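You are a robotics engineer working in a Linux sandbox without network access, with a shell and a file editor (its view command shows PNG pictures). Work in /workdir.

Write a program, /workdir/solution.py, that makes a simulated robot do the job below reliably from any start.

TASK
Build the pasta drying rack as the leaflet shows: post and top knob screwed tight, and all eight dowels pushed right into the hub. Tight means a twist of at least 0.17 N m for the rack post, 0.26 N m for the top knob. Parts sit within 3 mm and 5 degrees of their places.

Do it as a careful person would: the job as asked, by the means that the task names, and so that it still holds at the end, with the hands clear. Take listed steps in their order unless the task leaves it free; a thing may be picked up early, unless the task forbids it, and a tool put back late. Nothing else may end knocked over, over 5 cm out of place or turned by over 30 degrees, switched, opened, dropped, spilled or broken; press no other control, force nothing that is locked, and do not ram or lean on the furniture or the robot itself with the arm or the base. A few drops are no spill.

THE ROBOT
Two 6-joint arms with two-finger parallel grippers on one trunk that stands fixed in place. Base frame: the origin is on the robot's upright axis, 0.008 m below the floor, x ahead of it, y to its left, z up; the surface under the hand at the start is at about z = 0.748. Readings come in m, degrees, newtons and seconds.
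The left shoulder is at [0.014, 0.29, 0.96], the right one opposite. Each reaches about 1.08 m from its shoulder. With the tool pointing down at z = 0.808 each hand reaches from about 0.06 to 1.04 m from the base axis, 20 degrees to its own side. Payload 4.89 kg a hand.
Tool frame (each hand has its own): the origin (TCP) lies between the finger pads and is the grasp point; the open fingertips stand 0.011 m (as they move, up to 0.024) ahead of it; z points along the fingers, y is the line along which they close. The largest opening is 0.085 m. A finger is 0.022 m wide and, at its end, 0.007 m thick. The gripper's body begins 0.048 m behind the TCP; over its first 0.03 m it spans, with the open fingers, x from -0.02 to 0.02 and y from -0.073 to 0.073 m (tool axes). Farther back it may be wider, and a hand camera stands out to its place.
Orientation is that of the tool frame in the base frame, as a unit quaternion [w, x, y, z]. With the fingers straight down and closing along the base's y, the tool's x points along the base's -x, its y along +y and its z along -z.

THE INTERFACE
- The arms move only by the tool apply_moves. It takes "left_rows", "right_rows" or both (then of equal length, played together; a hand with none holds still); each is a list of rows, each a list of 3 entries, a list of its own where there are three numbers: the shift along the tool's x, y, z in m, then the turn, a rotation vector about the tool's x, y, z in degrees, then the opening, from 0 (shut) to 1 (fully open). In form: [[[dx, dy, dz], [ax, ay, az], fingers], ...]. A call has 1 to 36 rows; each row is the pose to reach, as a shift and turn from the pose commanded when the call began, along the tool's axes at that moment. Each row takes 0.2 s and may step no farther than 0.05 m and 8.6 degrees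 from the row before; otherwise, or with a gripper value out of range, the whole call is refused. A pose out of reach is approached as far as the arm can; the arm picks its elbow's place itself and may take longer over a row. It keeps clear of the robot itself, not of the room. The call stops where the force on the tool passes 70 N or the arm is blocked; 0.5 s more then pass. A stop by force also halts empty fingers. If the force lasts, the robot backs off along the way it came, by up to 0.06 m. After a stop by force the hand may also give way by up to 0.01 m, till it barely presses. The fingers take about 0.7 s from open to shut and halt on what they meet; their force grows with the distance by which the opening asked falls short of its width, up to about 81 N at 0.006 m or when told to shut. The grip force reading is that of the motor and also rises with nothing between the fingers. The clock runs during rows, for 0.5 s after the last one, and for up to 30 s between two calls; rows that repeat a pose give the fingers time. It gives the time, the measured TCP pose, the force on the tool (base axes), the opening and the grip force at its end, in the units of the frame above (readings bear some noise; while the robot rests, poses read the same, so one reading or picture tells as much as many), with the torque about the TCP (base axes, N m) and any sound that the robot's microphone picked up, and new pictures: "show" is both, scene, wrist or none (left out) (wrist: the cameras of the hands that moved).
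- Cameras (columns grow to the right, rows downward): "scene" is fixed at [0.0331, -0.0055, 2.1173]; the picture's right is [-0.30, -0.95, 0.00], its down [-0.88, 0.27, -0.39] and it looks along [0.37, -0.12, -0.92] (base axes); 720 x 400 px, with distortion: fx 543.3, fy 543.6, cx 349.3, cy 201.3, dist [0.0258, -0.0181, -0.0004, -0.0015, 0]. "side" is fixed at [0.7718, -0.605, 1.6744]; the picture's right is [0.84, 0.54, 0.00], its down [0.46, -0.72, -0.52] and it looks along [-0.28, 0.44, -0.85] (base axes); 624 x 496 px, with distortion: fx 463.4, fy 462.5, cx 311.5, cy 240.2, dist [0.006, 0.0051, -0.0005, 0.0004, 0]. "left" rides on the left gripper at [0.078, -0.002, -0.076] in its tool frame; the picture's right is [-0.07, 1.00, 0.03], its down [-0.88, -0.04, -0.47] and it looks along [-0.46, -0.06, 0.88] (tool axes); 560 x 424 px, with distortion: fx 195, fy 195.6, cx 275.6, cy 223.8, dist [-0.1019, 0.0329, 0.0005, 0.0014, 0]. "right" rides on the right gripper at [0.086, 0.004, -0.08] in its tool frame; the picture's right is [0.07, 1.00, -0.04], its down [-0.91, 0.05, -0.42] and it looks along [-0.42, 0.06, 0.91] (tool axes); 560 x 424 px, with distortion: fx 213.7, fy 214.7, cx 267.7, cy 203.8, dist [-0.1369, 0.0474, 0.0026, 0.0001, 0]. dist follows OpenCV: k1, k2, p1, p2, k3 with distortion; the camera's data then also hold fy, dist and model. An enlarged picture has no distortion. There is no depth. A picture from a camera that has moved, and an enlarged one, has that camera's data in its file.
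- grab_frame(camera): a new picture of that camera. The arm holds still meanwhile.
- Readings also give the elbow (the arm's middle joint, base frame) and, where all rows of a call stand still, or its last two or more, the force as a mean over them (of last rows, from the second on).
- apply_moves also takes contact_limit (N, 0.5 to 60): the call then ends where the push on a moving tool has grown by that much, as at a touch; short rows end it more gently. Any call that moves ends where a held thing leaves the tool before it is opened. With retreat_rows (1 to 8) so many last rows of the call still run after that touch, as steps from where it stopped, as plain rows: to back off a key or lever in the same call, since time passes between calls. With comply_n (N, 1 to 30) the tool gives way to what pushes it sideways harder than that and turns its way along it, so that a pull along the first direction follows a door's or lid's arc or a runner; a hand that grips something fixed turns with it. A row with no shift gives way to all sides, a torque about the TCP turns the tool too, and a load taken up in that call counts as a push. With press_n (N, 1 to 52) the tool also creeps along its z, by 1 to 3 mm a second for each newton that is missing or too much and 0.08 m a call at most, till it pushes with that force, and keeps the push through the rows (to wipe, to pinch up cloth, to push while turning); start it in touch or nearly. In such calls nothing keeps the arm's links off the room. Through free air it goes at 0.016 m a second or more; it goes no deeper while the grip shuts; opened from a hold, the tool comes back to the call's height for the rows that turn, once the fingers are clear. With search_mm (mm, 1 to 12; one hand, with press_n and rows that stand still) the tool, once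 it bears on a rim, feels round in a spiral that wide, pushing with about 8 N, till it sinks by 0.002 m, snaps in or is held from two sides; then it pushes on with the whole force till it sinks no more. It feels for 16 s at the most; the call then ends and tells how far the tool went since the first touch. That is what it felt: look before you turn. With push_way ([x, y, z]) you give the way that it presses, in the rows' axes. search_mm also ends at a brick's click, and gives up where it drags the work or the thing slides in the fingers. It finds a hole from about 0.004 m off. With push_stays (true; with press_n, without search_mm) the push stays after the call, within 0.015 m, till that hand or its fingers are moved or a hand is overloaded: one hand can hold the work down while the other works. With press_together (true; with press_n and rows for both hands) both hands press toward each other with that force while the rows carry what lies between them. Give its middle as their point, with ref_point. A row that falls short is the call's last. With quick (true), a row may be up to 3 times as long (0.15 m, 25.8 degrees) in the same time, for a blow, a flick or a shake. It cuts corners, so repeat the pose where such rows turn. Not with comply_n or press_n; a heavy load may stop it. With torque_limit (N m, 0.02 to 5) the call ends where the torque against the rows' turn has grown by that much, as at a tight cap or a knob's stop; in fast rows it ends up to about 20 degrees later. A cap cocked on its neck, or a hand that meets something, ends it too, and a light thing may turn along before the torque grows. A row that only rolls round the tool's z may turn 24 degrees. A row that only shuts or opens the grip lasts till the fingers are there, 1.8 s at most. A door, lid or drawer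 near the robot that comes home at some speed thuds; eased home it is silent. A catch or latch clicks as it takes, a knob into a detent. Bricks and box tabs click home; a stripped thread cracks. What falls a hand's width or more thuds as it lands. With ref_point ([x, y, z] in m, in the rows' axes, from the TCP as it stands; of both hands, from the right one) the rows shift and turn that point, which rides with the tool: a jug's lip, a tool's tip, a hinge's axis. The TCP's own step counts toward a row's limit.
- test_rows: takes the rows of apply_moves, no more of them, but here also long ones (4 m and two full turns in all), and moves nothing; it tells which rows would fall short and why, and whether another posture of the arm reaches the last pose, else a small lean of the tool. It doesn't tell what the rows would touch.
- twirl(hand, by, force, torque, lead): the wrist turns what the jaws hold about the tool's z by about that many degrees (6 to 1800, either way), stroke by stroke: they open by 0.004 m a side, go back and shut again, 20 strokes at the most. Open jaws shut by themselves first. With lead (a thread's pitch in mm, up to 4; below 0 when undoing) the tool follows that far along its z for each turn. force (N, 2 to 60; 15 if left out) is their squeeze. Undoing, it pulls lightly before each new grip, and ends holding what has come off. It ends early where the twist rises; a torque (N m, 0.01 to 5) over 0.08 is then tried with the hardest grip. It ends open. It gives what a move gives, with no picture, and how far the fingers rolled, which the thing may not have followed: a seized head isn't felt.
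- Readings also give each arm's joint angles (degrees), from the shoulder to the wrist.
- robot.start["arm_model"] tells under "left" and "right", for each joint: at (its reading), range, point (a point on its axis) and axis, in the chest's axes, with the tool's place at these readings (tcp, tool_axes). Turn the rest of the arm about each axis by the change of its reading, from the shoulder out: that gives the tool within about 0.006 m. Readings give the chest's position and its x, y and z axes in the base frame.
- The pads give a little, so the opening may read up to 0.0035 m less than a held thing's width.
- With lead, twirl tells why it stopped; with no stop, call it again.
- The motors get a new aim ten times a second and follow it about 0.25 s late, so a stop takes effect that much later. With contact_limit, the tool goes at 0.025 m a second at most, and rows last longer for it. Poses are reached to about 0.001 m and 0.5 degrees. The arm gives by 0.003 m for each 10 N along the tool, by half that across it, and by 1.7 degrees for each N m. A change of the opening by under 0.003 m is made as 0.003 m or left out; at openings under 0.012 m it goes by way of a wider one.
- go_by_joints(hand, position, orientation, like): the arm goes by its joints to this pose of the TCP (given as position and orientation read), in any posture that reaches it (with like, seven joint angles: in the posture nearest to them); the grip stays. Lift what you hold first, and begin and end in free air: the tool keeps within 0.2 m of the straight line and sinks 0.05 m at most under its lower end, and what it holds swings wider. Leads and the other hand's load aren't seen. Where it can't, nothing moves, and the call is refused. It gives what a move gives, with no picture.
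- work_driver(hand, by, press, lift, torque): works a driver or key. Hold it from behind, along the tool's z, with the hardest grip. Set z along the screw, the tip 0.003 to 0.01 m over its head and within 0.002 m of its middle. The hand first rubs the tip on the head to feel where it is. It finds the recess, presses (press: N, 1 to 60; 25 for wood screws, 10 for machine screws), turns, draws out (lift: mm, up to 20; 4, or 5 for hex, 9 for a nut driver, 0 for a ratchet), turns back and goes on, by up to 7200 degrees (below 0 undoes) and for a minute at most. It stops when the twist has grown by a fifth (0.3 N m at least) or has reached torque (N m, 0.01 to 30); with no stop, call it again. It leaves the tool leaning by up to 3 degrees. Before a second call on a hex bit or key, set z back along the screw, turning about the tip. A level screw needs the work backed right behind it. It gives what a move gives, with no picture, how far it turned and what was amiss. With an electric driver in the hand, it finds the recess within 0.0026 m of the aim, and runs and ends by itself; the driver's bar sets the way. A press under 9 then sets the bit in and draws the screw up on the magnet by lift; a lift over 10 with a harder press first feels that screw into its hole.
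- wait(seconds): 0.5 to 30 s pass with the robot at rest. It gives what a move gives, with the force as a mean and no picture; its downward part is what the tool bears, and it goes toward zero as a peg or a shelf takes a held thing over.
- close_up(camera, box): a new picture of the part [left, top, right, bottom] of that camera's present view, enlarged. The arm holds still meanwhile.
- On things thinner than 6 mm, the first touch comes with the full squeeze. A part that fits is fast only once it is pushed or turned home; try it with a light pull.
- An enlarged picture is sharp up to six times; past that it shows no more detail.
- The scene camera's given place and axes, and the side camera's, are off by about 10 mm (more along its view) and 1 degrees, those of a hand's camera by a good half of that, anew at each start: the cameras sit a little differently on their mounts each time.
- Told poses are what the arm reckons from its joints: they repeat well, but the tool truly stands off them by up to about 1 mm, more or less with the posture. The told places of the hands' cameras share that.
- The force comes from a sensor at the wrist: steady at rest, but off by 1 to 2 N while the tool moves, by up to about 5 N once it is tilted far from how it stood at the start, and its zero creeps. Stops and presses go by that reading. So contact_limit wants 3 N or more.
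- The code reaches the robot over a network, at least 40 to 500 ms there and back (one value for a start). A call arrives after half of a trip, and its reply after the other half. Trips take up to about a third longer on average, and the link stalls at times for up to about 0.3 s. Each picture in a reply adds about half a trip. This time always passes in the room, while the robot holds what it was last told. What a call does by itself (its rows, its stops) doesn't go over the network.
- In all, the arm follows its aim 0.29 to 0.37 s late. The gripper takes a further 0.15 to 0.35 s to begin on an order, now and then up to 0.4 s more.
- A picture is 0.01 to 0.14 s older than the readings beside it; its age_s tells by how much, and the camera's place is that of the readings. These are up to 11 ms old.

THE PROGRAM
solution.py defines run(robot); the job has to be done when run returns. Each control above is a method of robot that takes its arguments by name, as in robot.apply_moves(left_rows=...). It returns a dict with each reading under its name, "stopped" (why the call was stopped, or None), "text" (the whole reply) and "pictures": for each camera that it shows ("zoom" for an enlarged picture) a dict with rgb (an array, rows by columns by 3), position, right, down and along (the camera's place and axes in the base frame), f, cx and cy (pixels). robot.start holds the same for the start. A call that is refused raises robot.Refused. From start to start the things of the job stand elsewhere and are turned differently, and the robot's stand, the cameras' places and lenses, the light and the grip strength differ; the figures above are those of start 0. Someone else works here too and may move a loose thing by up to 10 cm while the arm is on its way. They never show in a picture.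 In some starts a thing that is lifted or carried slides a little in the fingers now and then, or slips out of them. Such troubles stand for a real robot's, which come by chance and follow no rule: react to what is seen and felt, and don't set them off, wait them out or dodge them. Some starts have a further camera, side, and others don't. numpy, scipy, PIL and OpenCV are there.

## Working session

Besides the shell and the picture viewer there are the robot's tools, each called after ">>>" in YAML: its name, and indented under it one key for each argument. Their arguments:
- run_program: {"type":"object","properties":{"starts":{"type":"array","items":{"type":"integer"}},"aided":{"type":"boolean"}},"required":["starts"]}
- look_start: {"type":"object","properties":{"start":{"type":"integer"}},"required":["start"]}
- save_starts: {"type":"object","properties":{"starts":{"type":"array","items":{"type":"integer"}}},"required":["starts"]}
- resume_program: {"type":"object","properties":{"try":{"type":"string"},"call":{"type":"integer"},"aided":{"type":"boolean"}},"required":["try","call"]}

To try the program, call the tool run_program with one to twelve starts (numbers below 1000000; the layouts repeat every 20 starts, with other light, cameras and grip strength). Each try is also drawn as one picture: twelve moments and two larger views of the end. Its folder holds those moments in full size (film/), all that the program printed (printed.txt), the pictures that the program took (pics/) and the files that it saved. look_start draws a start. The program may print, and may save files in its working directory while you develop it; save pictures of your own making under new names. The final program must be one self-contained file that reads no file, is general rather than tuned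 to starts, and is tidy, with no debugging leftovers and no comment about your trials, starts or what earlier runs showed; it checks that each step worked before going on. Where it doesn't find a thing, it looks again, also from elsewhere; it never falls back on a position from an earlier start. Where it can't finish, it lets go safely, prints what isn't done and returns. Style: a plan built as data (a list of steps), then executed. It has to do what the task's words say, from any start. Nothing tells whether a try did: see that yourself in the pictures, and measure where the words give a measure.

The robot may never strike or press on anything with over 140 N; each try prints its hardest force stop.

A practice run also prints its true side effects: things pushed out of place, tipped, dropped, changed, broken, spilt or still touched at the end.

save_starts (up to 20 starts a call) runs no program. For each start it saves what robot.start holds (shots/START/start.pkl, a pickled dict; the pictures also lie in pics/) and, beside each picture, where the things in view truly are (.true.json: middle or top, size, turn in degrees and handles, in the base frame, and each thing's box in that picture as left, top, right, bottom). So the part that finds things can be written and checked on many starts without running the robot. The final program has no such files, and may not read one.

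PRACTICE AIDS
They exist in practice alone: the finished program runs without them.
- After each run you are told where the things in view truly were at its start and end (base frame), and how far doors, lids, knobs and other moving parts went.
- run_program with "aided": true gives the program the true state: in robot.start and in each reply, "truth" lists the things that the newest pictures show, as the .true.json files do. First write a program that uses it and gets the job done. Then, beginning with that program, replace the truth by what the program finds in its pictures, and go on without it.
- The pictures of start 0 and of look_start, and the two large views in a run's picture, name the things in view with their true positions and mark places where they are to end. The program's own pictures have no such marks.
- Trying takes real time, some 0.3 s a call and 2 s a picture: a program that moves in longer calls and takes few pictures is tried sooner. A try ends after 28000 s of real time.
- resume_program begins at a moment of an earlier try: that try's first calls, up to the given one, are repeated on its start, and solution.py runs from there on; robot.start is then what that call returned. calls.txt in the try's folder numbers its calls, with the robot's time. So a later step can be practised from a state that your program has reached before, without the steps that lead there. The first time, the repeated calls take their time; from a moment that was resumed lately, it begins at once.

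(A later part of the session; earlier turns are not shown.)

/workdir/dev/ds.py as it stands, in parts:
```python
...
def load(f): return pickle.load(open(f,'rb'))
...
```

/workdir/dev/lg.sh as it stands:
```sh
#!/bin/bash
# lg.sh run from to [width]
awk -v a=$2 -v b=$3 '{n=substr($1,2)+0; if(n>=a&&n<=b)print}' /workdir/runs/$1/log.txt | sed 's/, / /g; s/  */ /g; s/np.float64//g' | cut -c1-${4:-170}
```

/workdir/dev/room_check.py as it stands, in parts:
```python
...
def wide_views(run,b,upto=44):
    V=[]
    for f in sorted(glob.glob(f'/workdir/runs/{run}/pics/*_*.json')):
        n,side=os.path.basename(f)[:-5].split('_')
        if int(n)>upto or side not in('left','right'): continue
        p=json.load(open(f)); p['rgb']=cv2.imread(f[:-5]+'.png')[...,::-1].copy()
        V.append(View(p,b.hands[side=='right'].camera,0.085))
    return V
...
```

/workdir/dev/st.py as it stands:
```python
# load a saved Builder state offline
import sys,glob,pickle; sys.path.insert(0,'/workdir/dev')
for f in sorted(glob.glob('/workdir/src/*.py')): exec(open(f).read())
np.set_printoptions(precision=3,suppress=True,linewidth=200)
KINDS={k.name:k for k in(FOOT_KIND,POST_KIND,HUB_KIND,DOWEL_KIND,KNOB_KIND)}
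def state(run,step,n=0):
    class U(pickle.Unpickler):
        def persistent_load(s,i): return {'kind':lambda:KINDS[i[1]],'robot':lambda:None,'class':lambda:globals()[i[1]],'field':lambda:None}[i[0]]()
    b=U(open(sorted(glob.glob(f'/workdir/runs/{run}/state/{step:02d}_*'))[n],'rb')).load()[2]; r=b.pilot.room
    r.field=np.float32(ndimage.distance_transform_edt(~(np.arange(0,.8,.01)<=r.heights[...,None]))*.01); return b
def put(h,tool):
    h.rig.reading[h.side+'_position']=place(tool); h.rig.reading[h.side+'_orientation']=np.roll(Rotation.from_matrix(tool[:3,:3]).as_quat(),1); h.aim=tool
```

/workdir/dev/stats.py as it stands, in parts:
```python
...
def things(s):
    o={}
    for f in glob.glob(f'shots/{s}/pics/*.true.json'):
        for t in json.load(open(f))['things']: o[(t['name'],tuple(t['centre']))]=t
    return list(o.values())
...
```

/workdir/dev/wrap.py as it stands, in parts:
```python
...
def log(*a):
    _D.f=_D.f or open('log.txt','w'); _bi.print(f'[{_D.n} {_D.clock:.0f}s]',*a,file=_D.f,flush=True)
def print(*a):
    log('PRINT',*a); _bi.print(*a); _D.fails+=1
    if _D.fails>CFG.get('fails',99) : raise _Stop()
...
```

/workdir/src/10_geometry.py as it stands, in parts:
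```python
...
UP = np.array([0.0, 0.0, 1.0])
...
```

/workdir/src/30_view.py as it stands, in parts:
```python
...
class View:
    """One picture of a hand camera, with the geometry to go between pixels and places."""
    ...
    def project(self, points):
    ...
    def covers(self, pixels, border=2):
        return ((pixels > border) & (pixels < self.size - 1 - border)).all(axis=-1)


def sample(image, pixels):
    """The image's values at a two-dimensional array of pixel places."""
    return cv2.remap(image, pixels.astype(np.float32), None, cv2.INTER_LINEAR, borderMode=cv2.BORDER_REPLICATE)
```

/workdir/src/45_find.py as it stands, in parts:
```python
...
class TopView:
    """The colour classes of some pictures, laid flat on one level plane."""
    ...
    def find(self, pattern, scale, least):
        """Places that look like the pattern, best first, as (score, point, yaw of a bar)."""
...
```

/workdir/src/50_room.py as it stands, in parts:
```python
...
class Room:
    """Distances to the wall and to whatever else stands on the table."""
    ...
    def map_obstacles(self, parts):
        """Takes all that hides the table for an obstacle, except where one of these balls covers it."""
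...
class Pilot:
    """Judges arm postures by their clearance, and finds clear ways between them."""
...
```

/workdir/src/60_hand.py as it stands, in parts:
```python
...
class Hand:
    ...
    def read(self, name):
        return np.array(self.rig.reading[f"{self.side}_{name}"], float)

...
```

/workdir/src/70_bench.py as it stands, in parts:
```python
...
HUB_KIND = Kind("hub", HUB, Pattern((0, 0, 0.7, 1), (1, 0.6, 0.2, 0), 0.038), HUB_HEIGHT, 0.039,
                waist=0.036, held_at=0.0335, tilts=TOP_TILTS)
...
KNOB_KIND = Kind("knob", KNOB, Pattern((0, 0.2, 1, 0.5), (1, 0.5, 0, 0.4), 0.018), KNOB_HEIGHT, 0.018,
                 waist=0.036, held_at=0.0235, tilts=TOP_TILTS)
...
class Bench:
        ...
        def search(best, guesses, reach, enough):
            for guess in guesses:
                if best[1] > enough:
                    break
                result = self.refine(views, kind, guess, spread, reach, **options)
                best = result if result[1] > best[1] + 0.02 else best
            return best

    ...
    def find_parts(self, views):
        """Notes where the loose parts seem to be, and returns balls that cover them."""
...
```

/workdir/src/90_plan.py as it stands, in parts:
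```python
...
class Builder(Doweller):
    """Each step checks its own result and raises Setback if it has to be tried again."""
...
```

View /workdir/viz/a.png

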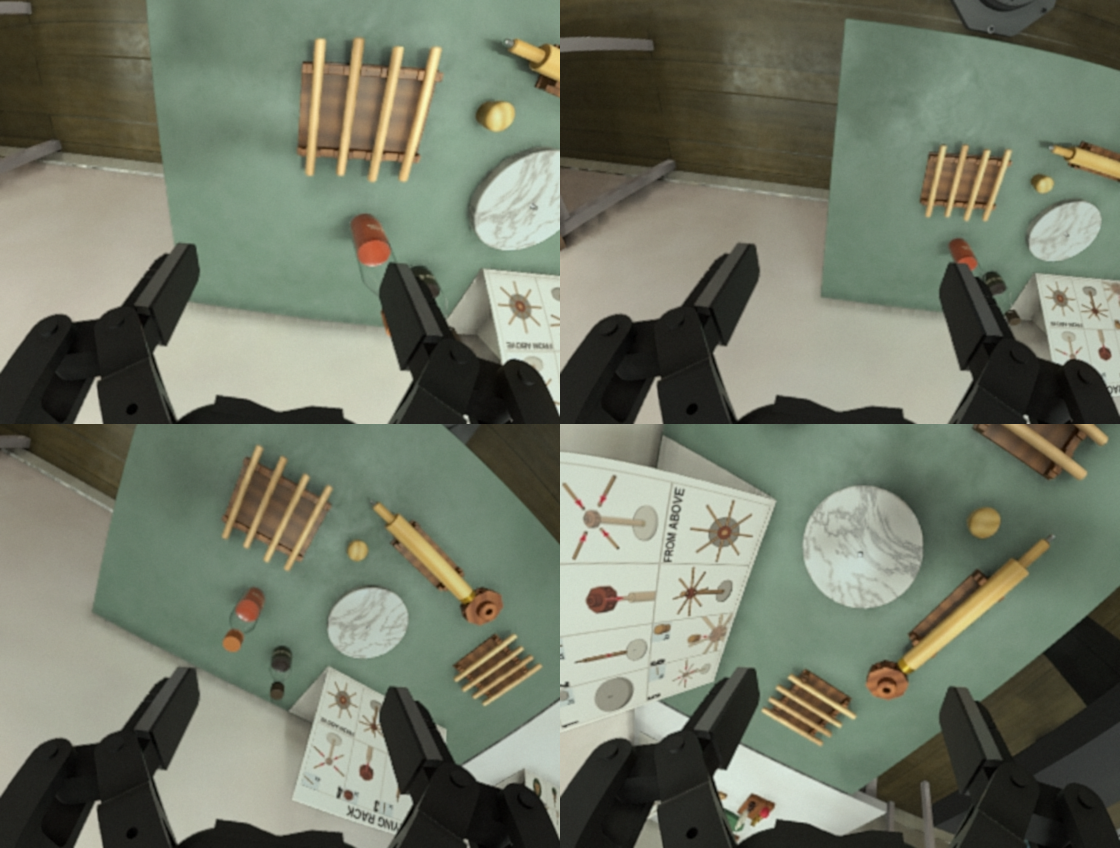

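```bash
cd /workdir/dev && grep spots ../runs/023_start105/log.txt | cut -c1-260; python3 - <<'E'
from room_check import *
for run in '023_start105 023_start107 023_start110 023_start113 022_start100'.split():
    b=state(run,1); s=int(run.split('start')[1]); views=wide_views(run,b,46)
    r=Room(views,b.table); b.pilot.room=r
    foot = np.array([[*b.base, 0.11 * b.scale]])
    def ho(ground):
        points = ground + np.arange(.04, .30, .02)[:, None, None] * UP
        through = [view.covers(view.project(points)) * sample(cv2.erode(green, np.ones((5, 5))), view.project(points)) for view, green in r.top.greens]
        print('  ',ground.mean(0)[:2].round(2),len(ground),(np.max(through,axis=0)<.7).sum(1)); return .29
    r.height_over=ho
    print(run)
    r.map_obstacles(np.vstack([foot, b.find_parts(views) + [0, 0, 0, 0.03]]))
    print({k.name:[tuple((p[:2]*1000).round().astype(int).tolist()) for p,*_ in s] for k,s in b.spots.items() if k.name!='dowel'})
    top = TopView(views, [0.68, 0, b.table + 0.024], (0.5, 0.9), 0.002)
    for k in (HUB_KIND,KNOB_KIND): print('   ',k.name,[(round(sc,2),tuple((p[:2]*1000).round().astype(int).tolist())) for sc,p,y in top.find(k.pattern,b.scale,.25)][:6])
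E
```

```text
[10 22s] spots {'post': [(526, 28)], 'hub': [(532, 198)], 'dowel': [(606, -334), (600, -290), (602, -200), (644, 434), (606, -244), (638, 388), (636, 344), (622, 300)], 'knob': [(584, -100)]}
[35 75s] spots {'post': [(518, -16)], 'hub': [(544, 200)], 'dowel': [(646, 390), (644, 346), (602, -202), (650, 434), (602, -290), (632, 304), (606, -334), (606, -244)], 'knob': [(586, -100)]}
[51 118s] spots {'post': [(528, -14)], 'hub': [(542, 198)], 'dowel': [(606, -334), (602, -290), (606, -244), (648, 390), (602, -202), (644, 346), (650, 434), (632, 304)], 'knob': [(634, -134)]}
023_start105
   [ 0.79 -0.24] 30 [23 23 23 12  4  5  4 14 13 11 12 18 24]
   [ 0.89 -0.11] 47 [24 18  4  0  8 26 34 36 43 47 47 47 47]
   [0.95 0.24] 906 [882 891 889 882 885 884 888 893 902 906 906 906 906]
{'post': [(518, -16)], 'hub': [(544, 200)], 'knob': [(586, -100)]}
    hub [(0.6, (544, 200)), (0.48, (784, -230)), (0.28, (536, 78)), (0.28, (524, -18))]
    knob [(0.83, (586, -100)), (0.47, (512, -74)), (0.44, (542, 128)), (0.37, (590, 444)), (0.36, (710, 426)), (0.33, (508, -108))]
023_start107
   [ 0.76 -0.28] 69 [51 48 40 33 19  9  0  0  0  2 10 16 30]
   [0.93 0.41] 1108 [1076 1083 1086 1091 1087 1085 1079 1085 1095 1103 1107 1108 1108]
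{'post': [(512, 158)], 'hub': [(626, 256)], 'knob': [(822, -26)]}
    hub [(0.56, (626, 256)), (0.3, (736, -270)), (0.29, (528, 192)), (0.28, (512, 110))]
    knob [(0.75, (822, -26)), (0.51, (532, 240)), (0.42, (494, 58)), (0.36, (700, 530)), (0.36, (488, 28)), (0.32, (590, 534))]
023_start110
   [ 0.65 -0.31] 53 [24 18 16 18 14  3  0  4  8  8  6  7 10]
   [1.01 0.22] 1253 [1206 1220 1219 1219 1220 1227 1227 1228 1229 1228 1230 1237 1245]
   [ 1.15 -0.25] 179 [137 158 171 173 174 174 175 178 179 179 179 179 179]
   [ 1.11 -0.46] 44 [30 25 19 24 43 44 44 44 44 44 44 44 44]
{'post': [(592, -80)], 'hub': [(652, 92)], 'knob': [(766, -178)]}
    hub [(0.6, (652, 92)), (0.3, (564, 28)), (0.28, (822, -264)), (0.27, (600, -88)), (0.25, (882, -264)), (0.25, (614, 406))]
    knob [(0.7, (766, -178)), (0.44, (556, 48)), (0.44, (610, -132)), (0.36, (716, 390)), (0.35, (620, -164)), (0.33, (608, 428))]
023_start113
   [1.1  0.29] 1016 [ 984  993 1003 1009 1012 1012 1009 1014 1014 1016 1016 1016 1016]
   [ 1.14 -0.07] 64 [43 36 25 29 40 54 63 63 64 64 64 64 64]
{'post': [(688, 22)], 'hub': [(876, 172)], 'knob': [(940, -132)]}
    hub [(0.55, (876, 172)), (0.43, (1100, -68)), (0.27, (674, 72)), (0.27, (696, -28)), (0.25, (864, -232))]
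    knob [(0.71, (940, -132)), (0.47, (666, 120)), (0.45, (710, -80)), (0.37, (946, -346)), (0.37, (718, -118)), (0.36, (826, -392))]
022_start100
   [ 0.6 -0.7] 69 [65 68 69 68 69 65 63 64 66 69 69 69 69]
   [ 0.74 -0.61] 62 [40 30 23 20 25 30 30 37 46 56 62 62 62]
   [ 0.79 -0.73] 8 [8 8 8 8 8 8 8 8 8 8 8 8 8]
   [0.9  0.04] 851 [850 845 840 828 823 832 844 848 847 848 849 850 851]
{'post': [(442, -34)], 'hub': [(574, -20)], 'knob': [(634, -384)]}
    hub [(0.55, (574, -20)), (0.25, (434, 12))]
    knob [(0.72, (634, -384)), (0.41, (480, -138)), (0.4, (412, 64)), (0.36, (888, 774)), (0.34, (608, 312)), (0.31, (704, 216))]
```

```bash
cd /workdir && grep -h "DROP\|ERR" runs/025_*/log.txt | grep -v "DROP dowel" | sed "s/[',()]//g" | cut -c1-110; grep -h "DROP dowel" runs/025_*/log.txt | sed "s/[',()]//g" | awk '{printf "%s/%s/%s ", $10,$12,$14}'; echo; grep -h "left the tool\|thud" runs/023_start110/log.txt runs/024*/log.txt | cut -c1-300 | head; grep -h "left the tool" runs/025*/log.txt | cut -c1-260
```

```text
[50 111s] DROP knob h 0.25 v 0.075 [d 0.12 z 16 tilt 0]
[71 151s] DROP knob h 0.30 v 0.2 [d 0.13 z 16 tilt 180]
[92 192s] DROP hub h 0.30 v 0.075 GONE
[145 303s] ERR the fingers met something beside the dowel
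[50 107s] DROP knob h 0.30 v 0.075 [d 0.12 z 17 tilt 180]
[71 146s] DROP hub h 0.37 v 0.075 [d 0.00 z 20 tilt 0]
[93 191s] DROP hub h 0.23 v 0.2 [d 0.01 z 41 tilt 0]
[170 319s] ERR the fingers met something beside the dowel
[203 376s] ERR the fingers met something beside the dowel
[270 512s] DROP post h 0.33 v 0.2 [d 0.06 z 15 tilt 90]
[50 114s] DROP knob h 0.30 v 0.075 [d 0.04 z 40 tilt 0]
[71 159s] DROP hub h 0.27 v 0.075 [d 0.01 z 20 tilt 0]
[92 202s] DROP hub h 0.30 v 0.2 [d 0.08 z 25 tilt 147]
[281 587s] DROP post h 0.23 v 0.2 [d 0.04 z 15 tilt 90]
[47 107s] ERR the left hand was stopped on its way
    except Setback as e: logERRe; b.free_hands; break
[42 102s] ERR the knob has moved
[60 137s] DROP hub h 0.18 v 0.075 [d 0.06 z 20 tilt 0]
[81 176s] DROP hub h 0.25 v 0.2 [d 0.01 z 42 tilt 0]
// // // 0.17/6/90] 0.02/23/90] 0.02/23/90] 0.03/23/90] 0.06/24/90 0.15/6/90] 0.01/6/90] 0.02/24/90] 0.03/29/90] 0.02/24/90] 0.02/6/90] 0.02/24/90] 0.05/24/81] 0.02/24/90] 
[45 96s]   note ['heard: thud', 'stopped in row 24 (right hand): the held thing left the tool; the commanded pose is now the measured one']
[46 97s]   note ['heard: thud, thud, thud, thud']
[47 107s]   note ['heard: thud', 'stopped in row 4 (left hand): the held thing left the tool; the commanded pose is now the measured one']grep: runs/024*/log.txt: No such file or directory
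```

```bash
cd /workdir && dev/lg.sh 023_start110 34 48 200; dev/lg.sh 025_start107 36 50 200; sed -n '40,47p' runs/023_start110/calls.txt | cut -c1-260; sed -n '44,49p' runs/025_start107/calls.txt | cut -c1-260
```

```text
[35 63s] calibrated right [-0.842 2.088 -4.894] s 0.9439 foot at [795 -14 751] ax [0. 0. 1.] sup 1.00 err [-0.5 -0. 0.4] true yaw 5.0 tilt 0
[35 63s] spots {'post': [(592 -80)] 'hub': [(652 92)] 'dowel': [(862 -304) (854 -346) (860 -264) (642 330) (622 294) (854 -386) (662 408) (650 370)] 'knob': [(766 -180)]}
[35 63s] == STEP 1 put the top knob where the dowels will not overhang it real 75
[38 76s] locate knob at [ 767 -178 752] ax [-0.001 0. 1. ] sup 1.00 err [-0. -0.4 0.5] true yaw -80.0 tilt 0
[38 76s] grasp cost 3.84 right z [-0.53 0.26 -0.81]
[44 90s] fetched right w 0.0335 in_hand [13.01 0. 31.636] [-0.59 0. -0.807]
[45 96s] note ['heard: thud' 'stopped in row 24 (right hand): the held thing left the tool; the commanded pose is now the measured one']
[45 96s] PRINT Trying to put the top knob where the dowels will not overhang it: the knob slipped out of the right hand
[46 97s] note ['heard: thud thud thud thud']
[39 84s] locate knob at [821 -27 762] ax [-0. -0. 1.] sup 1.00 err [-1. 0.2 -0.5] true yaw -147.0 tilt 0
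[39 84s] grasp cost 0.10 left z [ 0. -0. -1.]
[46 105s] fetched left w 0.0332 in_hand [ 0.065 0. 31.427] [ 0.008 -0. -1. ]
[47 107s] note ['heard: thud' 'stopped in row 4 (left hand): the held thing left the tool; the commanded pose is now the measured one']
[47 107s] ERR the left hand was stopped on its way
[48 111s] Traceback (most recent call last):
[48 111s] END real 90
40 82.7 s close_up
41 84.3 s apply_moves
42 86.7 s apply_moves
43 88.2 s apply_moves
44 90.1 s apply_moves
45 95.7 s apply_moves
46 97.0 s apply_moves
47 98.6 s apply_moves
44 100.5 s apply_moves
45 102.8 s apply_moves
46 104.9 s apply_moves
47 106.9 s apply_moves
48 111.0 s apply_moves
```

```bash
cd /workdir && python3 dev/sum.py 022; python3 dev/sum.py 023 | cut -c1-230; for r in 022_start101 023_start105 023_start107; do echo $r; awk '/screw_down turned/{f=1} /STEP/{f=0} f' runs/$r/log.txt | grep "twist\|tighten [0-9]\|screw_down" | sed 's/  */ /g' | awk '{ if($3=="twist") printf "%s@%s(%s) ", $4,$6,$NF; else print $3,$NF}' | cut -c1-330; done
```

```text
100 s1.08 turned 1290,2620 T 0.69,0.76 fr 0/40 nothome 370:4.0/25.2 n9 maxcost 0.9 routes 15:8.26 17:8.44 sup 
101 s0.98 turned 1350,1370,1970,1990 T 0.24,0.37,0.38,0.45 fr 9/13 nothome  n9 maxcost 0.6 routes  sup 
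102 s0.98 turned 1270,2540 T 0.42,0.42 fr 6/12 nothome  n8 maxcost 0.7 routes  sup 
103 s0.99 turned 1460,2250 T 0.54,0.63 fr 0/35 nothome  n11 maxcost 0.6 routes  sup load0.71 loak0.68 rack0.66
104 s1.03 turned 1230,2020 T 0.57,0.66 fr 0/17 nothome  n11 maxcost 0.7 routes  sup rack0.71
     [69 166s]   note ['the left tool went since the first touch: [-0.0022, -0.0029, 0.0]']
105 s1.02 turned 1520,2490,2510 T 0.36,0.39,0.50 fr 10/17 nothome  n8 maxcost 0.7 routes  sup 
107 s0.93 turned 1250,1920,1940 T 0.29,0.32,0.43 fr 19/35 nothome  n8 maxcost 0.6 routes  sup 
110 s0.94 turned  T  nothome  n0 maxcost 3.8 routes  sup 
     [45 96s]   note ['heard: thud', 'stopped in row 24 (right hand): the held thing left the tool; the commanded pose is now the measured one']
     [46 97s]   note ['heard: thud, thud, thud, thud']
113 s1.04 turned 1260,2430 T 0.59,0.61 fr 20/33 nothome  n8 maxcost 0.8 routes  sup 
     [170 397s]   note ['the left tool went since the first touch: [0.0002, -0.0004, 0.0]']
116 s1.03 turned 1270,2600 T 0.53,0.66 fr 1/12 nothome  n11 maxcost 2.2 routes  sup 
     [132 295s]   note ['the left tool went since the first touch: [-0.0002, -0.0001, -0.0001]']
022_start101
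screw_down 1350.0
0.25@16.3(11.1]) 0.24@14.6(11.5]) 0.24@12.8(11.6]) 0.18@11.0(11.7]) 0.24@8.7(10.8]) 0.14@6.9(9.5]) 0.17@4.3(8.8]) 0.22@2.0(9.5]) tighten 0.24114907124197701
0.20@140.0(0.2]) 0.17@140.0(0.2]) screw_down 1370.0
0.23@16.3(19.2]) 0.20@14.5(18.2]) 0.08@12.4(18.2]) 0.09@9.3(]) 0.22@6.4(16.2]) 0.31@4.4(]) 0.36@3.2(14.6]) 0.39@2.2(]) tighten 0.3750903498333713
screw_down 1970
0.38@15.0(11.4]) 0.38@10.0(]) 0.37@5.0(11.4]) 0.35@0.0(10.6]) 0.40@-5.0(10.4]) 0.32@-10.0(8.6]) 0.26@-15.0(]) 0.31@-20.0(8.4]) tighten 0.3800270353520263
0.21@140.0(0.1]) 0.16@140.0(]) screw_down 1990
0.17@15.0(19.4]) 0.42@10.0(]) 0.46@5.0(16.8]) 0.45@0.0(15.4]) 0.34@-5.0(14.4]) 0.41@-10.0(14.2]) 0.34@-15.0(13.4]) 0.37@-20.0(]) tighten 0.45064556796441435
023_start105
screw_down 1520.0
0.20@16.3(11.1]) 0.19@14.2(10.9]) 0.21@12.0(11.1]) 0.34@10.0(10.9]) 0.37@9.0(]) 0.36@8.0(10.9]) 0.35@7.0(10.3]) 0.35@6.0(10.6]) tighten 0.36516994525523394
screw_down 2490
0.39@15.0(10.8]) 0.35@10.0(11.1]) 0.37@5.0(10.8]) 0.42@0.0(10.8]) 0.37@-5.0(11.1]) 0.39@-10.0(10.1]) 0.37@-15.0(10.6]) 0.36@-20.0(10.5]) tighten 0.3948371734184123
0.25@140.0(3.2]) 0.18@140.0(2.5]) screw_down 2510
0.47@15.0(21.2]) 0.48@10.0(]) 0.51@5.0(21.3]) 0.50@0.0(]) 0.41@-5.0(19.5]) 0.48@-10.0(19.6]) 0.47@-15.0(]) 0.46@-20.0(19.8]) tighten 0.5057567235066582
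023_start107
screw_down 1250.0
0.16@16.3(11.3]) 0.17@13.9(11.8]) 0.17@11.6(11.5]) 0.19@9.3(11.9]) 0.21@7.2(11.6]) 0.18@5.2(11.4]) 0.30@3.0(11.5]) 0.30@1.6(11.2]) tighten 0.29997763365309693
screw_down 1920
0.30@15.0(11.1]) 0.32@10.0(11.3]) 0.33@5.0(11.4]) 0.27@0.0(11.2]) 0.27@-5.0(10.4]) 0.30@-10.0(10.8]) 0.30@-15.0(9.4]) 0.27@-20.0(9.8]) tighten 0.32509735156875197
0.20@160.0(1.1]) 0.14@160.0(0.2]) screw_down 1940
0.42@15.0(20.3]) 0.45@10.0(20.2]) 0.43@5.0(19.8]) 0.39@0.0(19.8]) 0.38@-5.0(]) 0.27@-10.0(]) 0.30@-15.0(17.2]) 0.38@-20.0(16.3]) tighten 0.4398695735421635
```

```bash
cd /workdir && for r in 023_start103 023_start116 022_start100; do echo $r; grep -A1 "pushed" runs/$r/log.txt | grep "pushed\|load dowel" | sed 's/  */ /g; s/ true yaw.*in_hand/ ih/; s/load dowel at \[[^]]*\]//; s/ [0-9]*s\]/]/' | cut -c1-135 | head -14; done
```

```text
023_start103
[198] pushed 24.7 of 23.5 sliding 25 home True
[199]  ax [-0.677 0.731 0.083] sup 0.73 err [-6.4 6.6 1.6] ih [-73.842 0.569 69.472] [ 0.81 -0.013 -0.586]
[218] pushed 21.2 of 21.4 sliding 2 home True
[258] pushed 25.2 of 24.0 sliding 24 home True
[259]  ax [-0.675 0.737 0.036] sup 0.76 err [-0.4 0.6 -1.6] ih [-81.44 0.5 73.755] [ 0.829 -0.003 -0.56 ]
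[302] pushed 24.2 of 23.6 sliding 31 home True
[303]  ax [-0.675 0.733 0.086] sup 0.73 err [-5.4 6.2 1.2] ih [-73.964 0.649 69.703] [ 0.808 -0.012 -0.589]
[320] pushed 21.7 of 22.0 sliding 0 home True
[358] pushed 24.7 of 23.8 sliding 18 home True
[359]  ax [-0.664 0.744 0.072] sup 0.71 err [-5.8 6.4 1.5] ih [-71.681 0.42 72.256] [ 0.79 -0.012 -0.613]
[377] pushed 22.1 of 22.0 sliding 1 home True
[432] pushed 24.5 of 23.8 sliding 25 home True
[433]  ax [-0.657 -0.754 -0.01 ] sup 0.90 err [ 0.4 -0.2 -0.3] ih [-85.333 -0.025 70.181] [ 0.854 0.001 -0.519]
[475] pushed 24.8 of 24.0 sliding 29 home True
023_start116
[179] pushed 24.9 of 24.7 sliding 11 home True
[180]  ax [-0.516 -0.856 0.031] sup 0.76 err [-1.8 -5. 1.1] ih [-81.973 0.464 72.362] [ 0.826 -0.007 -0.564]
[198] pushed 22.6 of 22.5 sliding 1 home True
[237] pushed 24.4 of 24.4 sliding 8 home True
[238]  ax [-0.525 -0.851 0.004] sup 0.92 err [ 0.4 -1.1 0.4] ih [-85.751 0.216 73.529] [ 0.834 -0.004 -0.551]
[276] pushed 25.5 of 25.0 sliding 9 home True
[277]  ax [-0.525 -0.851 0.026] sup 0.93 err [-0.3 -0.9 0.5] ih [-85.091 0.78 74.711] [ 0.832 -0.007 -0.555]
[316] pushed 25.1 of 24.4 sliding 8 home True
[317]  ax [-0.522 -0.853 -0.004] sup 0.80 err [ 0.9 -0.2 1.4] ih [-88.078 -0. 72.889] [ 0.844 0. -0.536]
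[367] pushed 24.8 of 24.8 sliding 12 home True
[368]  ax [-0.788 0.612 0.064] sup 0.84 err [-3.2 1.3 -2.1] ih [-78.565 -2.014 78.18 ] [ 0.809 0.015 -0.588]
[386] pushed 23.4 of 22.7 sliding 1 home True
[427] pushed 24.6 of 24.7 sliding 8 home True
[428]  ax [-0.787 0.614 0.061] sup 0.81 err [-4. 1.7 -2.2] ih [-77.993 -1.995 78.826] [ 0.807 0.016 -0.591]
022_start100
[179] pushed 26.7 of 25.8 sliding 39 home True
[180]  ax [-0.762 -0.648 -0.01 ] sup 0.93 err [0.9 0.5 1.9] ih [-98.79 -1.002 61.507] [ 0.91 0.01 -0.415]
[227] pushed 26.3 of 25.5 sliding 40 home True
[228]  ax [-0.763 -0.647 -0.006] sup 0.96 err [0.3 0.3 2. ] ih [-99.043 -0.659 61.212] [ 0.909 0.005 -0.417]
[274] pushed 26.6 of 25.7 sliding 38 home True
[275]  ax [-0.744 -0.669 -0.016] sup 0.97 err [0.4 0.5 2.4] ih [-99.235 -0.335 61.804] [ 0.908 0.003 -0.42 ]
[323] pushed 24.7 of 25.8 sliding 40 home True
[324]  ax [-0.763 -0.647 0.005] sup 0.97 err [0.7 0.2 2.3] ih [-98.199 -1.066 62.581] [ 0.906 0.009 -0.424]
[370] pushed 4.0 of 25.2 sliding 0 home False
[371]  ax [-0.564 0.826 0.007] sup 0.94 err [ 0.5 -0.6 3.2] ih [-98.751 1.323 60.94 ] [ 0.906 -0.009 -0.423]
[401] pushed 26.1 of 25.6 sliding 40 home True
[402]  ax [-0.561 0.828 0.005] sup 0.91 err [ 0. -0.8 0.8] ih [-94.497 0.302 68.962] [ 0.88 -0.004 -0.475]
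[448] pushed 26.3 of 25.6 sliding 40 home True
[449]  ax [-0.561 0.828 -0.011] sup 0.91 err [ 0.2 -0.4 1.7] ih [-100.007 1.087 56.84 ] [ 0.923 -0.007 -0.385]
```

```bash
cd /workdir && python3 - <<'E'
import cv2,numpy as np,glob
F=[glob.glob(f'runs/{r}/fits/{n}_*')[0] for r,n in(('023_start103',199),('023_start103',433),('023_start116',180),('023_start116',368))]
ims=[cv2.resize(cv2.imread(f),(560,424)) for f in F]
cv2.imwrite('viz/a.png',np.vstack([np.hstack(ims[:2]),np.hstack(ims[2:4])]))
E
```

```text
(no output)
```

View /workdir/viz/a.png

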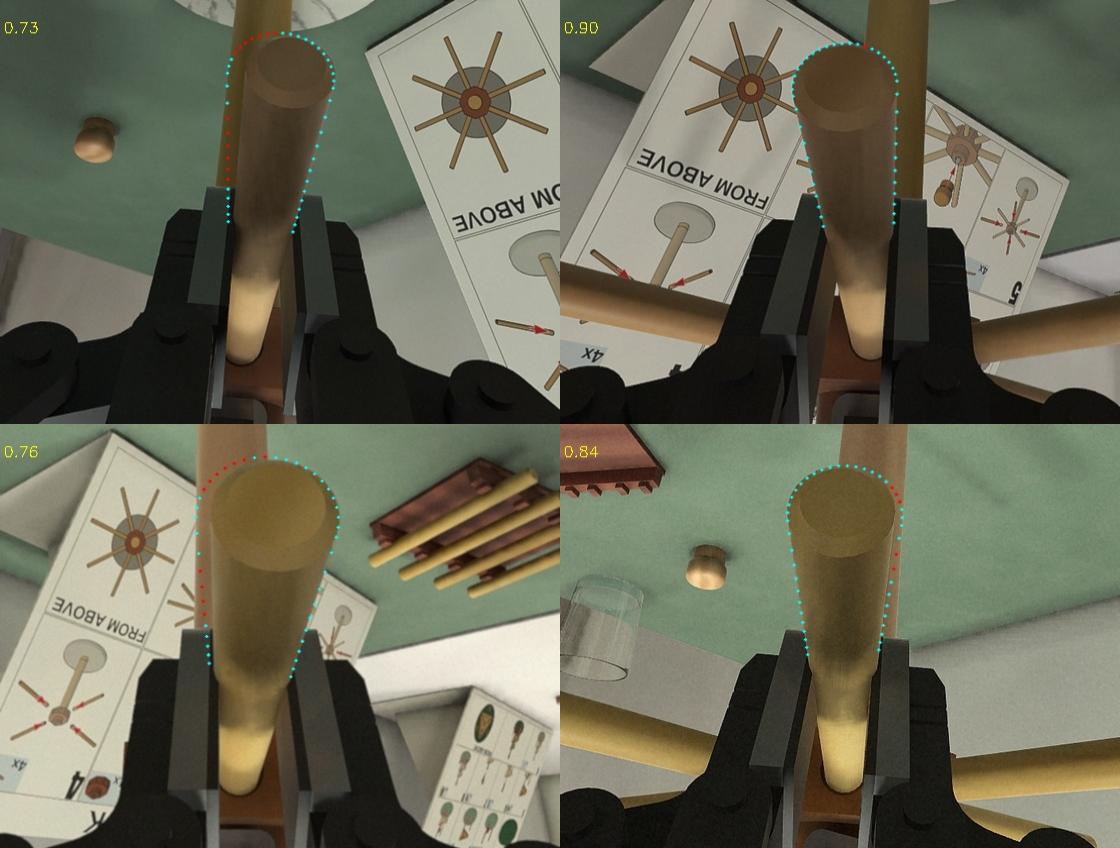

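```bash
cd /workdir && cat > dev/drops.py <<'E'
from st import *
class Cam: pass
def drops(pat='025*'):
    for f in sorted(glob.glob(f'/workdir/runs/{pat}/drops.pkl')):
        for d in pickle.load(open(f,'rb')):
            V=[]
            for v in d['views']:
                w=View.__new__(View); w.__dict__.update({k:x for k,x in v.items() if k!='correction'}); w.camera=Cam(); w.camera.correction=v['correction']; V.append(w)
            d['views']=V; d['run']=f.split('/')[-2]
            b=Builder.__new__(Builder); b.base,b.scale=d['base'],d['scale']; b.pilot=Pilot(None); d['b']=b
            yield d
E
cd dev; python3 - <<'E'
from drops import *
ims=[]
for d in drops():
    if d['kind']=='knob' or d['kind']=='hub' and (d['truth']['tilt']>5 or d['truth']['centre'][2]>d['base'][2]+.03) :
        im=np.vstack([cv2.resize(v.rgb,(220,166),interpolation=cv2.INTER_AREA) for v in d['views']]); cv2.putText(im,str(d['truth']['tilt']),(2,180),0,.5,(255,255,0)); ims.append(im)
cv2.imwrite('../viz/a.png',np.hstack(ims)[...,::-1])
E
```

```text
(no output)
```

View /workdir/viz/a.png

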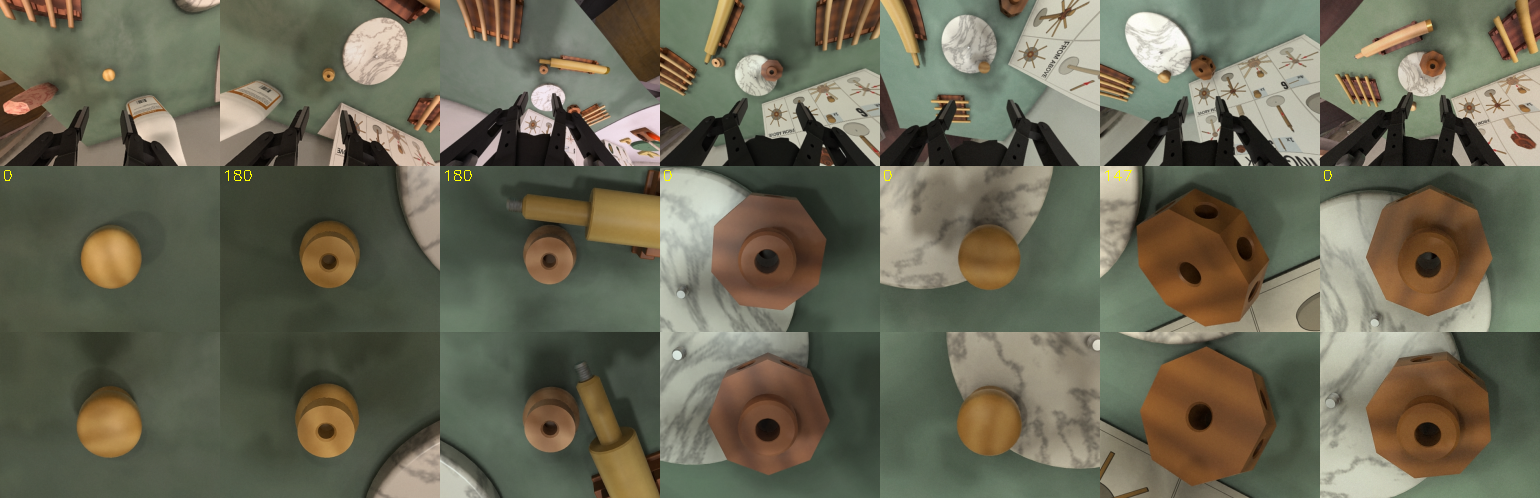

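```bash
cd /workdir && for r in 022_start100 023_start102 023_start103 023_start104 023_start113 023_start116; do echo $r; grep "twist\|tighten [0-9]\|screw_down" runs/$r/log.txt | grep -B3 -A9 screw_down | sed 's/  */ /g' | awk '{ if($3=="twist") {if(!d) printf "%s@%s ", $4,$6} else if($3=="tighten") {print "=",substr($NF,1,4); d=1} else if($1=="--") d=0; else printf "| "}' | cut -c1-230; done; python3 -c "
import pickle; d=pickle.load(open('shots/0/start.pkl','rb')); print(d['arm_model']['left']['range'])"; python3 - <<'E'
import sys; sys.path.insert(0,'dev')
from stats import things
print({t['name']:t['size'] for t in things(0) if 'cradle' in t['name']})
E
```

```text
022_start100
0.09@-130.0 0.47@-150.0 0.39@-150.0 | 0.69@16.3 0.69@15.3 = 0.69
0.04@30.0 0.49@130.0 0.39@130.0 | 0.74@15.0 0.79@14.0 = 0.76
023_start102
-0.00@-110.0 0.14@-130.0 0.11@-130.0 | 0.15@16.3 0.36@13.8 0.38@12.8 0.37@11.8 0.44@10.8 0.41@9.8 = 0.42
0.03@110.0 0.26@90.0 0.15@90.0 | 0.38@15.0 0.37@10.0 0.38@5.0 0.41@0.0 0.38@-5.0 0.39@-10.0 0.43@-15.0 0.42@-20.0 = 0.42
023_start103
0.01@80.0 0.12@60.0 0.11@60.0 | 0.16@16.3 0.16@13.9 0.17@11.5 0.21@9.2 0.57@7.2 0.51@6.2 = 0.54
0.04@140.0 0.17@120.0 0.10@120.0 | 0.29@15.0 0.47@10.0 0.57@5.0 0.56@1.5 0.60@-2.3 0.67@-5.0 0.54@-6.3 0.67@-10.8 = 0.63
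023_start104
-0.03@-10.0 0.27@-30.0 0.25@-30.0 | 0.45@16.3 0.71@15.3 = 0.57
0.01@0.0 0.48@-20.0 0.38@-20.0 | 0.61@15.0 0.72@12.4 = 0.66
023_start113
0.10@-60.0 0.12@-70.0 0.08@-70.0 | 0.60@16.3 0.58@15.3 = 0.59
0.00@30.0 0.45@10.0 0.33@10.0 | 0.49@15.0 0.62@10.0 0.55@7.5 0.58@3.4 0.56@0.0 0.54@-3.9 0.60@-8.4 0.64@-11.2 = 0.61
023_start116
0.04@-70.0 0.12@-90.0 0.11@-90.0 | 0.16@16.3 0.14@13.9 0.16@11.3 0.20@8.9 0.16@6.9 0.91@4.5 = 0.53
0.01@120.0 0.44@100.0 0.34@100.0 | 0.65@15.0 0.67@13.5 = 0.66
[[-170.0, 170.0], [-95.0, 112.0], [0.0, 0.0], [2.0, 164.0], [-66.0, 273.0], [-170.0, 170.0], [-175.0, 175.0]]
{'dowel cradle': [0.179, 0.126, 0.025]}
```

```bash
cd /workdir && cat > dev/sag.py <<'E'
import sys,glob,re
import numpy as np
for d in sorted(sum((glob.glob(f'/workdir/runs/{p}*') for p in sys.argv[1:]),[])):
    S={}; L=open(d+'/log.txt').read().split('\n'); t=0
    for l in L:
        if 'TRUE' in l:
            m=re.search(r' hub \[[^]]*\] y(-?\d+) t(\d+)',l)
        if 'DOWELS' in l:
            t=int(l.split()[1][:-2])
            for h,o,z in eval(l.split('DOWELS')[1]): S.setdefault(h,[]).append((t,z))
    fr=[int(re.search(r'sliding (\d+)',l)[1]) for l in L if 'pushed' in l]
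    if S: print(d.split('start')[1],'fr',max(fr),' | '.join(f'{v[0][1]}>{v[len(v)//2][1]}>{v[-1][1]} {v[-1][0]-v[0][0]}' for v in sorted(S.values())))
E
python3 dev/sag.py 022 023
```

```text
102 fr 12 -1.1>-1.1>-2.1 741 | -0.1>-1.1>-2.1 675 | -1.1>-0.1>-1.1 603 | -0.1>-1.1>-2.1 531 | -0.1>-1.1>-1.1 436 | -0.1>-1.1>-1.1 365 | -1.1>-0.1>-1.1 297 | -1.1>-1.1>-1.1 229
103 fr 35 -0.1>-0.1>-1.1 693 | -1.1>-0.1>-1.1 637 | -0.1>-1.1>-0.1 550 | -1.1>-2.1>-0.1 471 | -1.1>-0.1>-0.1 387 | -1.1>0.9>-0.1 324 | -1.1>-0.1>-0.1 265 | -1.1>1.9>0.9 189
104 fr 17 -0.7>-0.7>-1.7 716 | 0.3>-1.7>-1.7 650 | 1.3>-1.7>-1.7 582 | -0.7>-1.7>-1.7 486 | -0.7>-0.7>-0.7 403 | -0.7>-0.7>-0.7 310 | -0.7>-0.7>-0.7 245 | -0.7>-0.7>-0.7 179
105 fr 17 0.2>-0.8>-2.8 772 | 0.2>-0.8>-1.8 702 | 1.2>-0.8>-1.8 635 | -0.8>-0.8>-1.8 566 | 0.2>-0.8>-1.8 478 | 0.2>-0.8>-0.8 411 | -0.8>-0.8>-0.8 342 | 0.2>0.2>-0.8 273
107 fr 35 -0.5>-2.5>-1.5 729 | -0.5>1.5>-1.5 657 | 0.5>-0.5>0.5 586 | 0.5>2.5>-0.5 513 | -0.5>0.5>-0.5 424 | -0.5>0.5>0.5 351 | -0.5>1.5>1.5 278 | -0.5>1.5>1.5 205
113 fr 33 0.4>-0.6>-1.6 925 | 0.4>-1.6>-1.6 857 | 0.4>-0.6>-1.6 784 | 1.4>-1.6>-1.6 711 | 0.4>-0.6>-0.6 625 | 1.4>0.4>-0.6 553 | 1.4>0.4>-0.6 485 | -0.6>0.4>-0.6 409
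116 fr 12 -1.7>-1.7>-2.7 737 | -0.7>-1.7>-1.7 674 | 0.3>-1.7>-1.7 612 | -0.7>-0.7>-1.7 549 | -0.7>-1.7>-1.7 445 | -0.7>-1.7>-1.7 348 | -0.7>-0.7>-1.7 279 | 0.3>-0.7>-0.7 212
```

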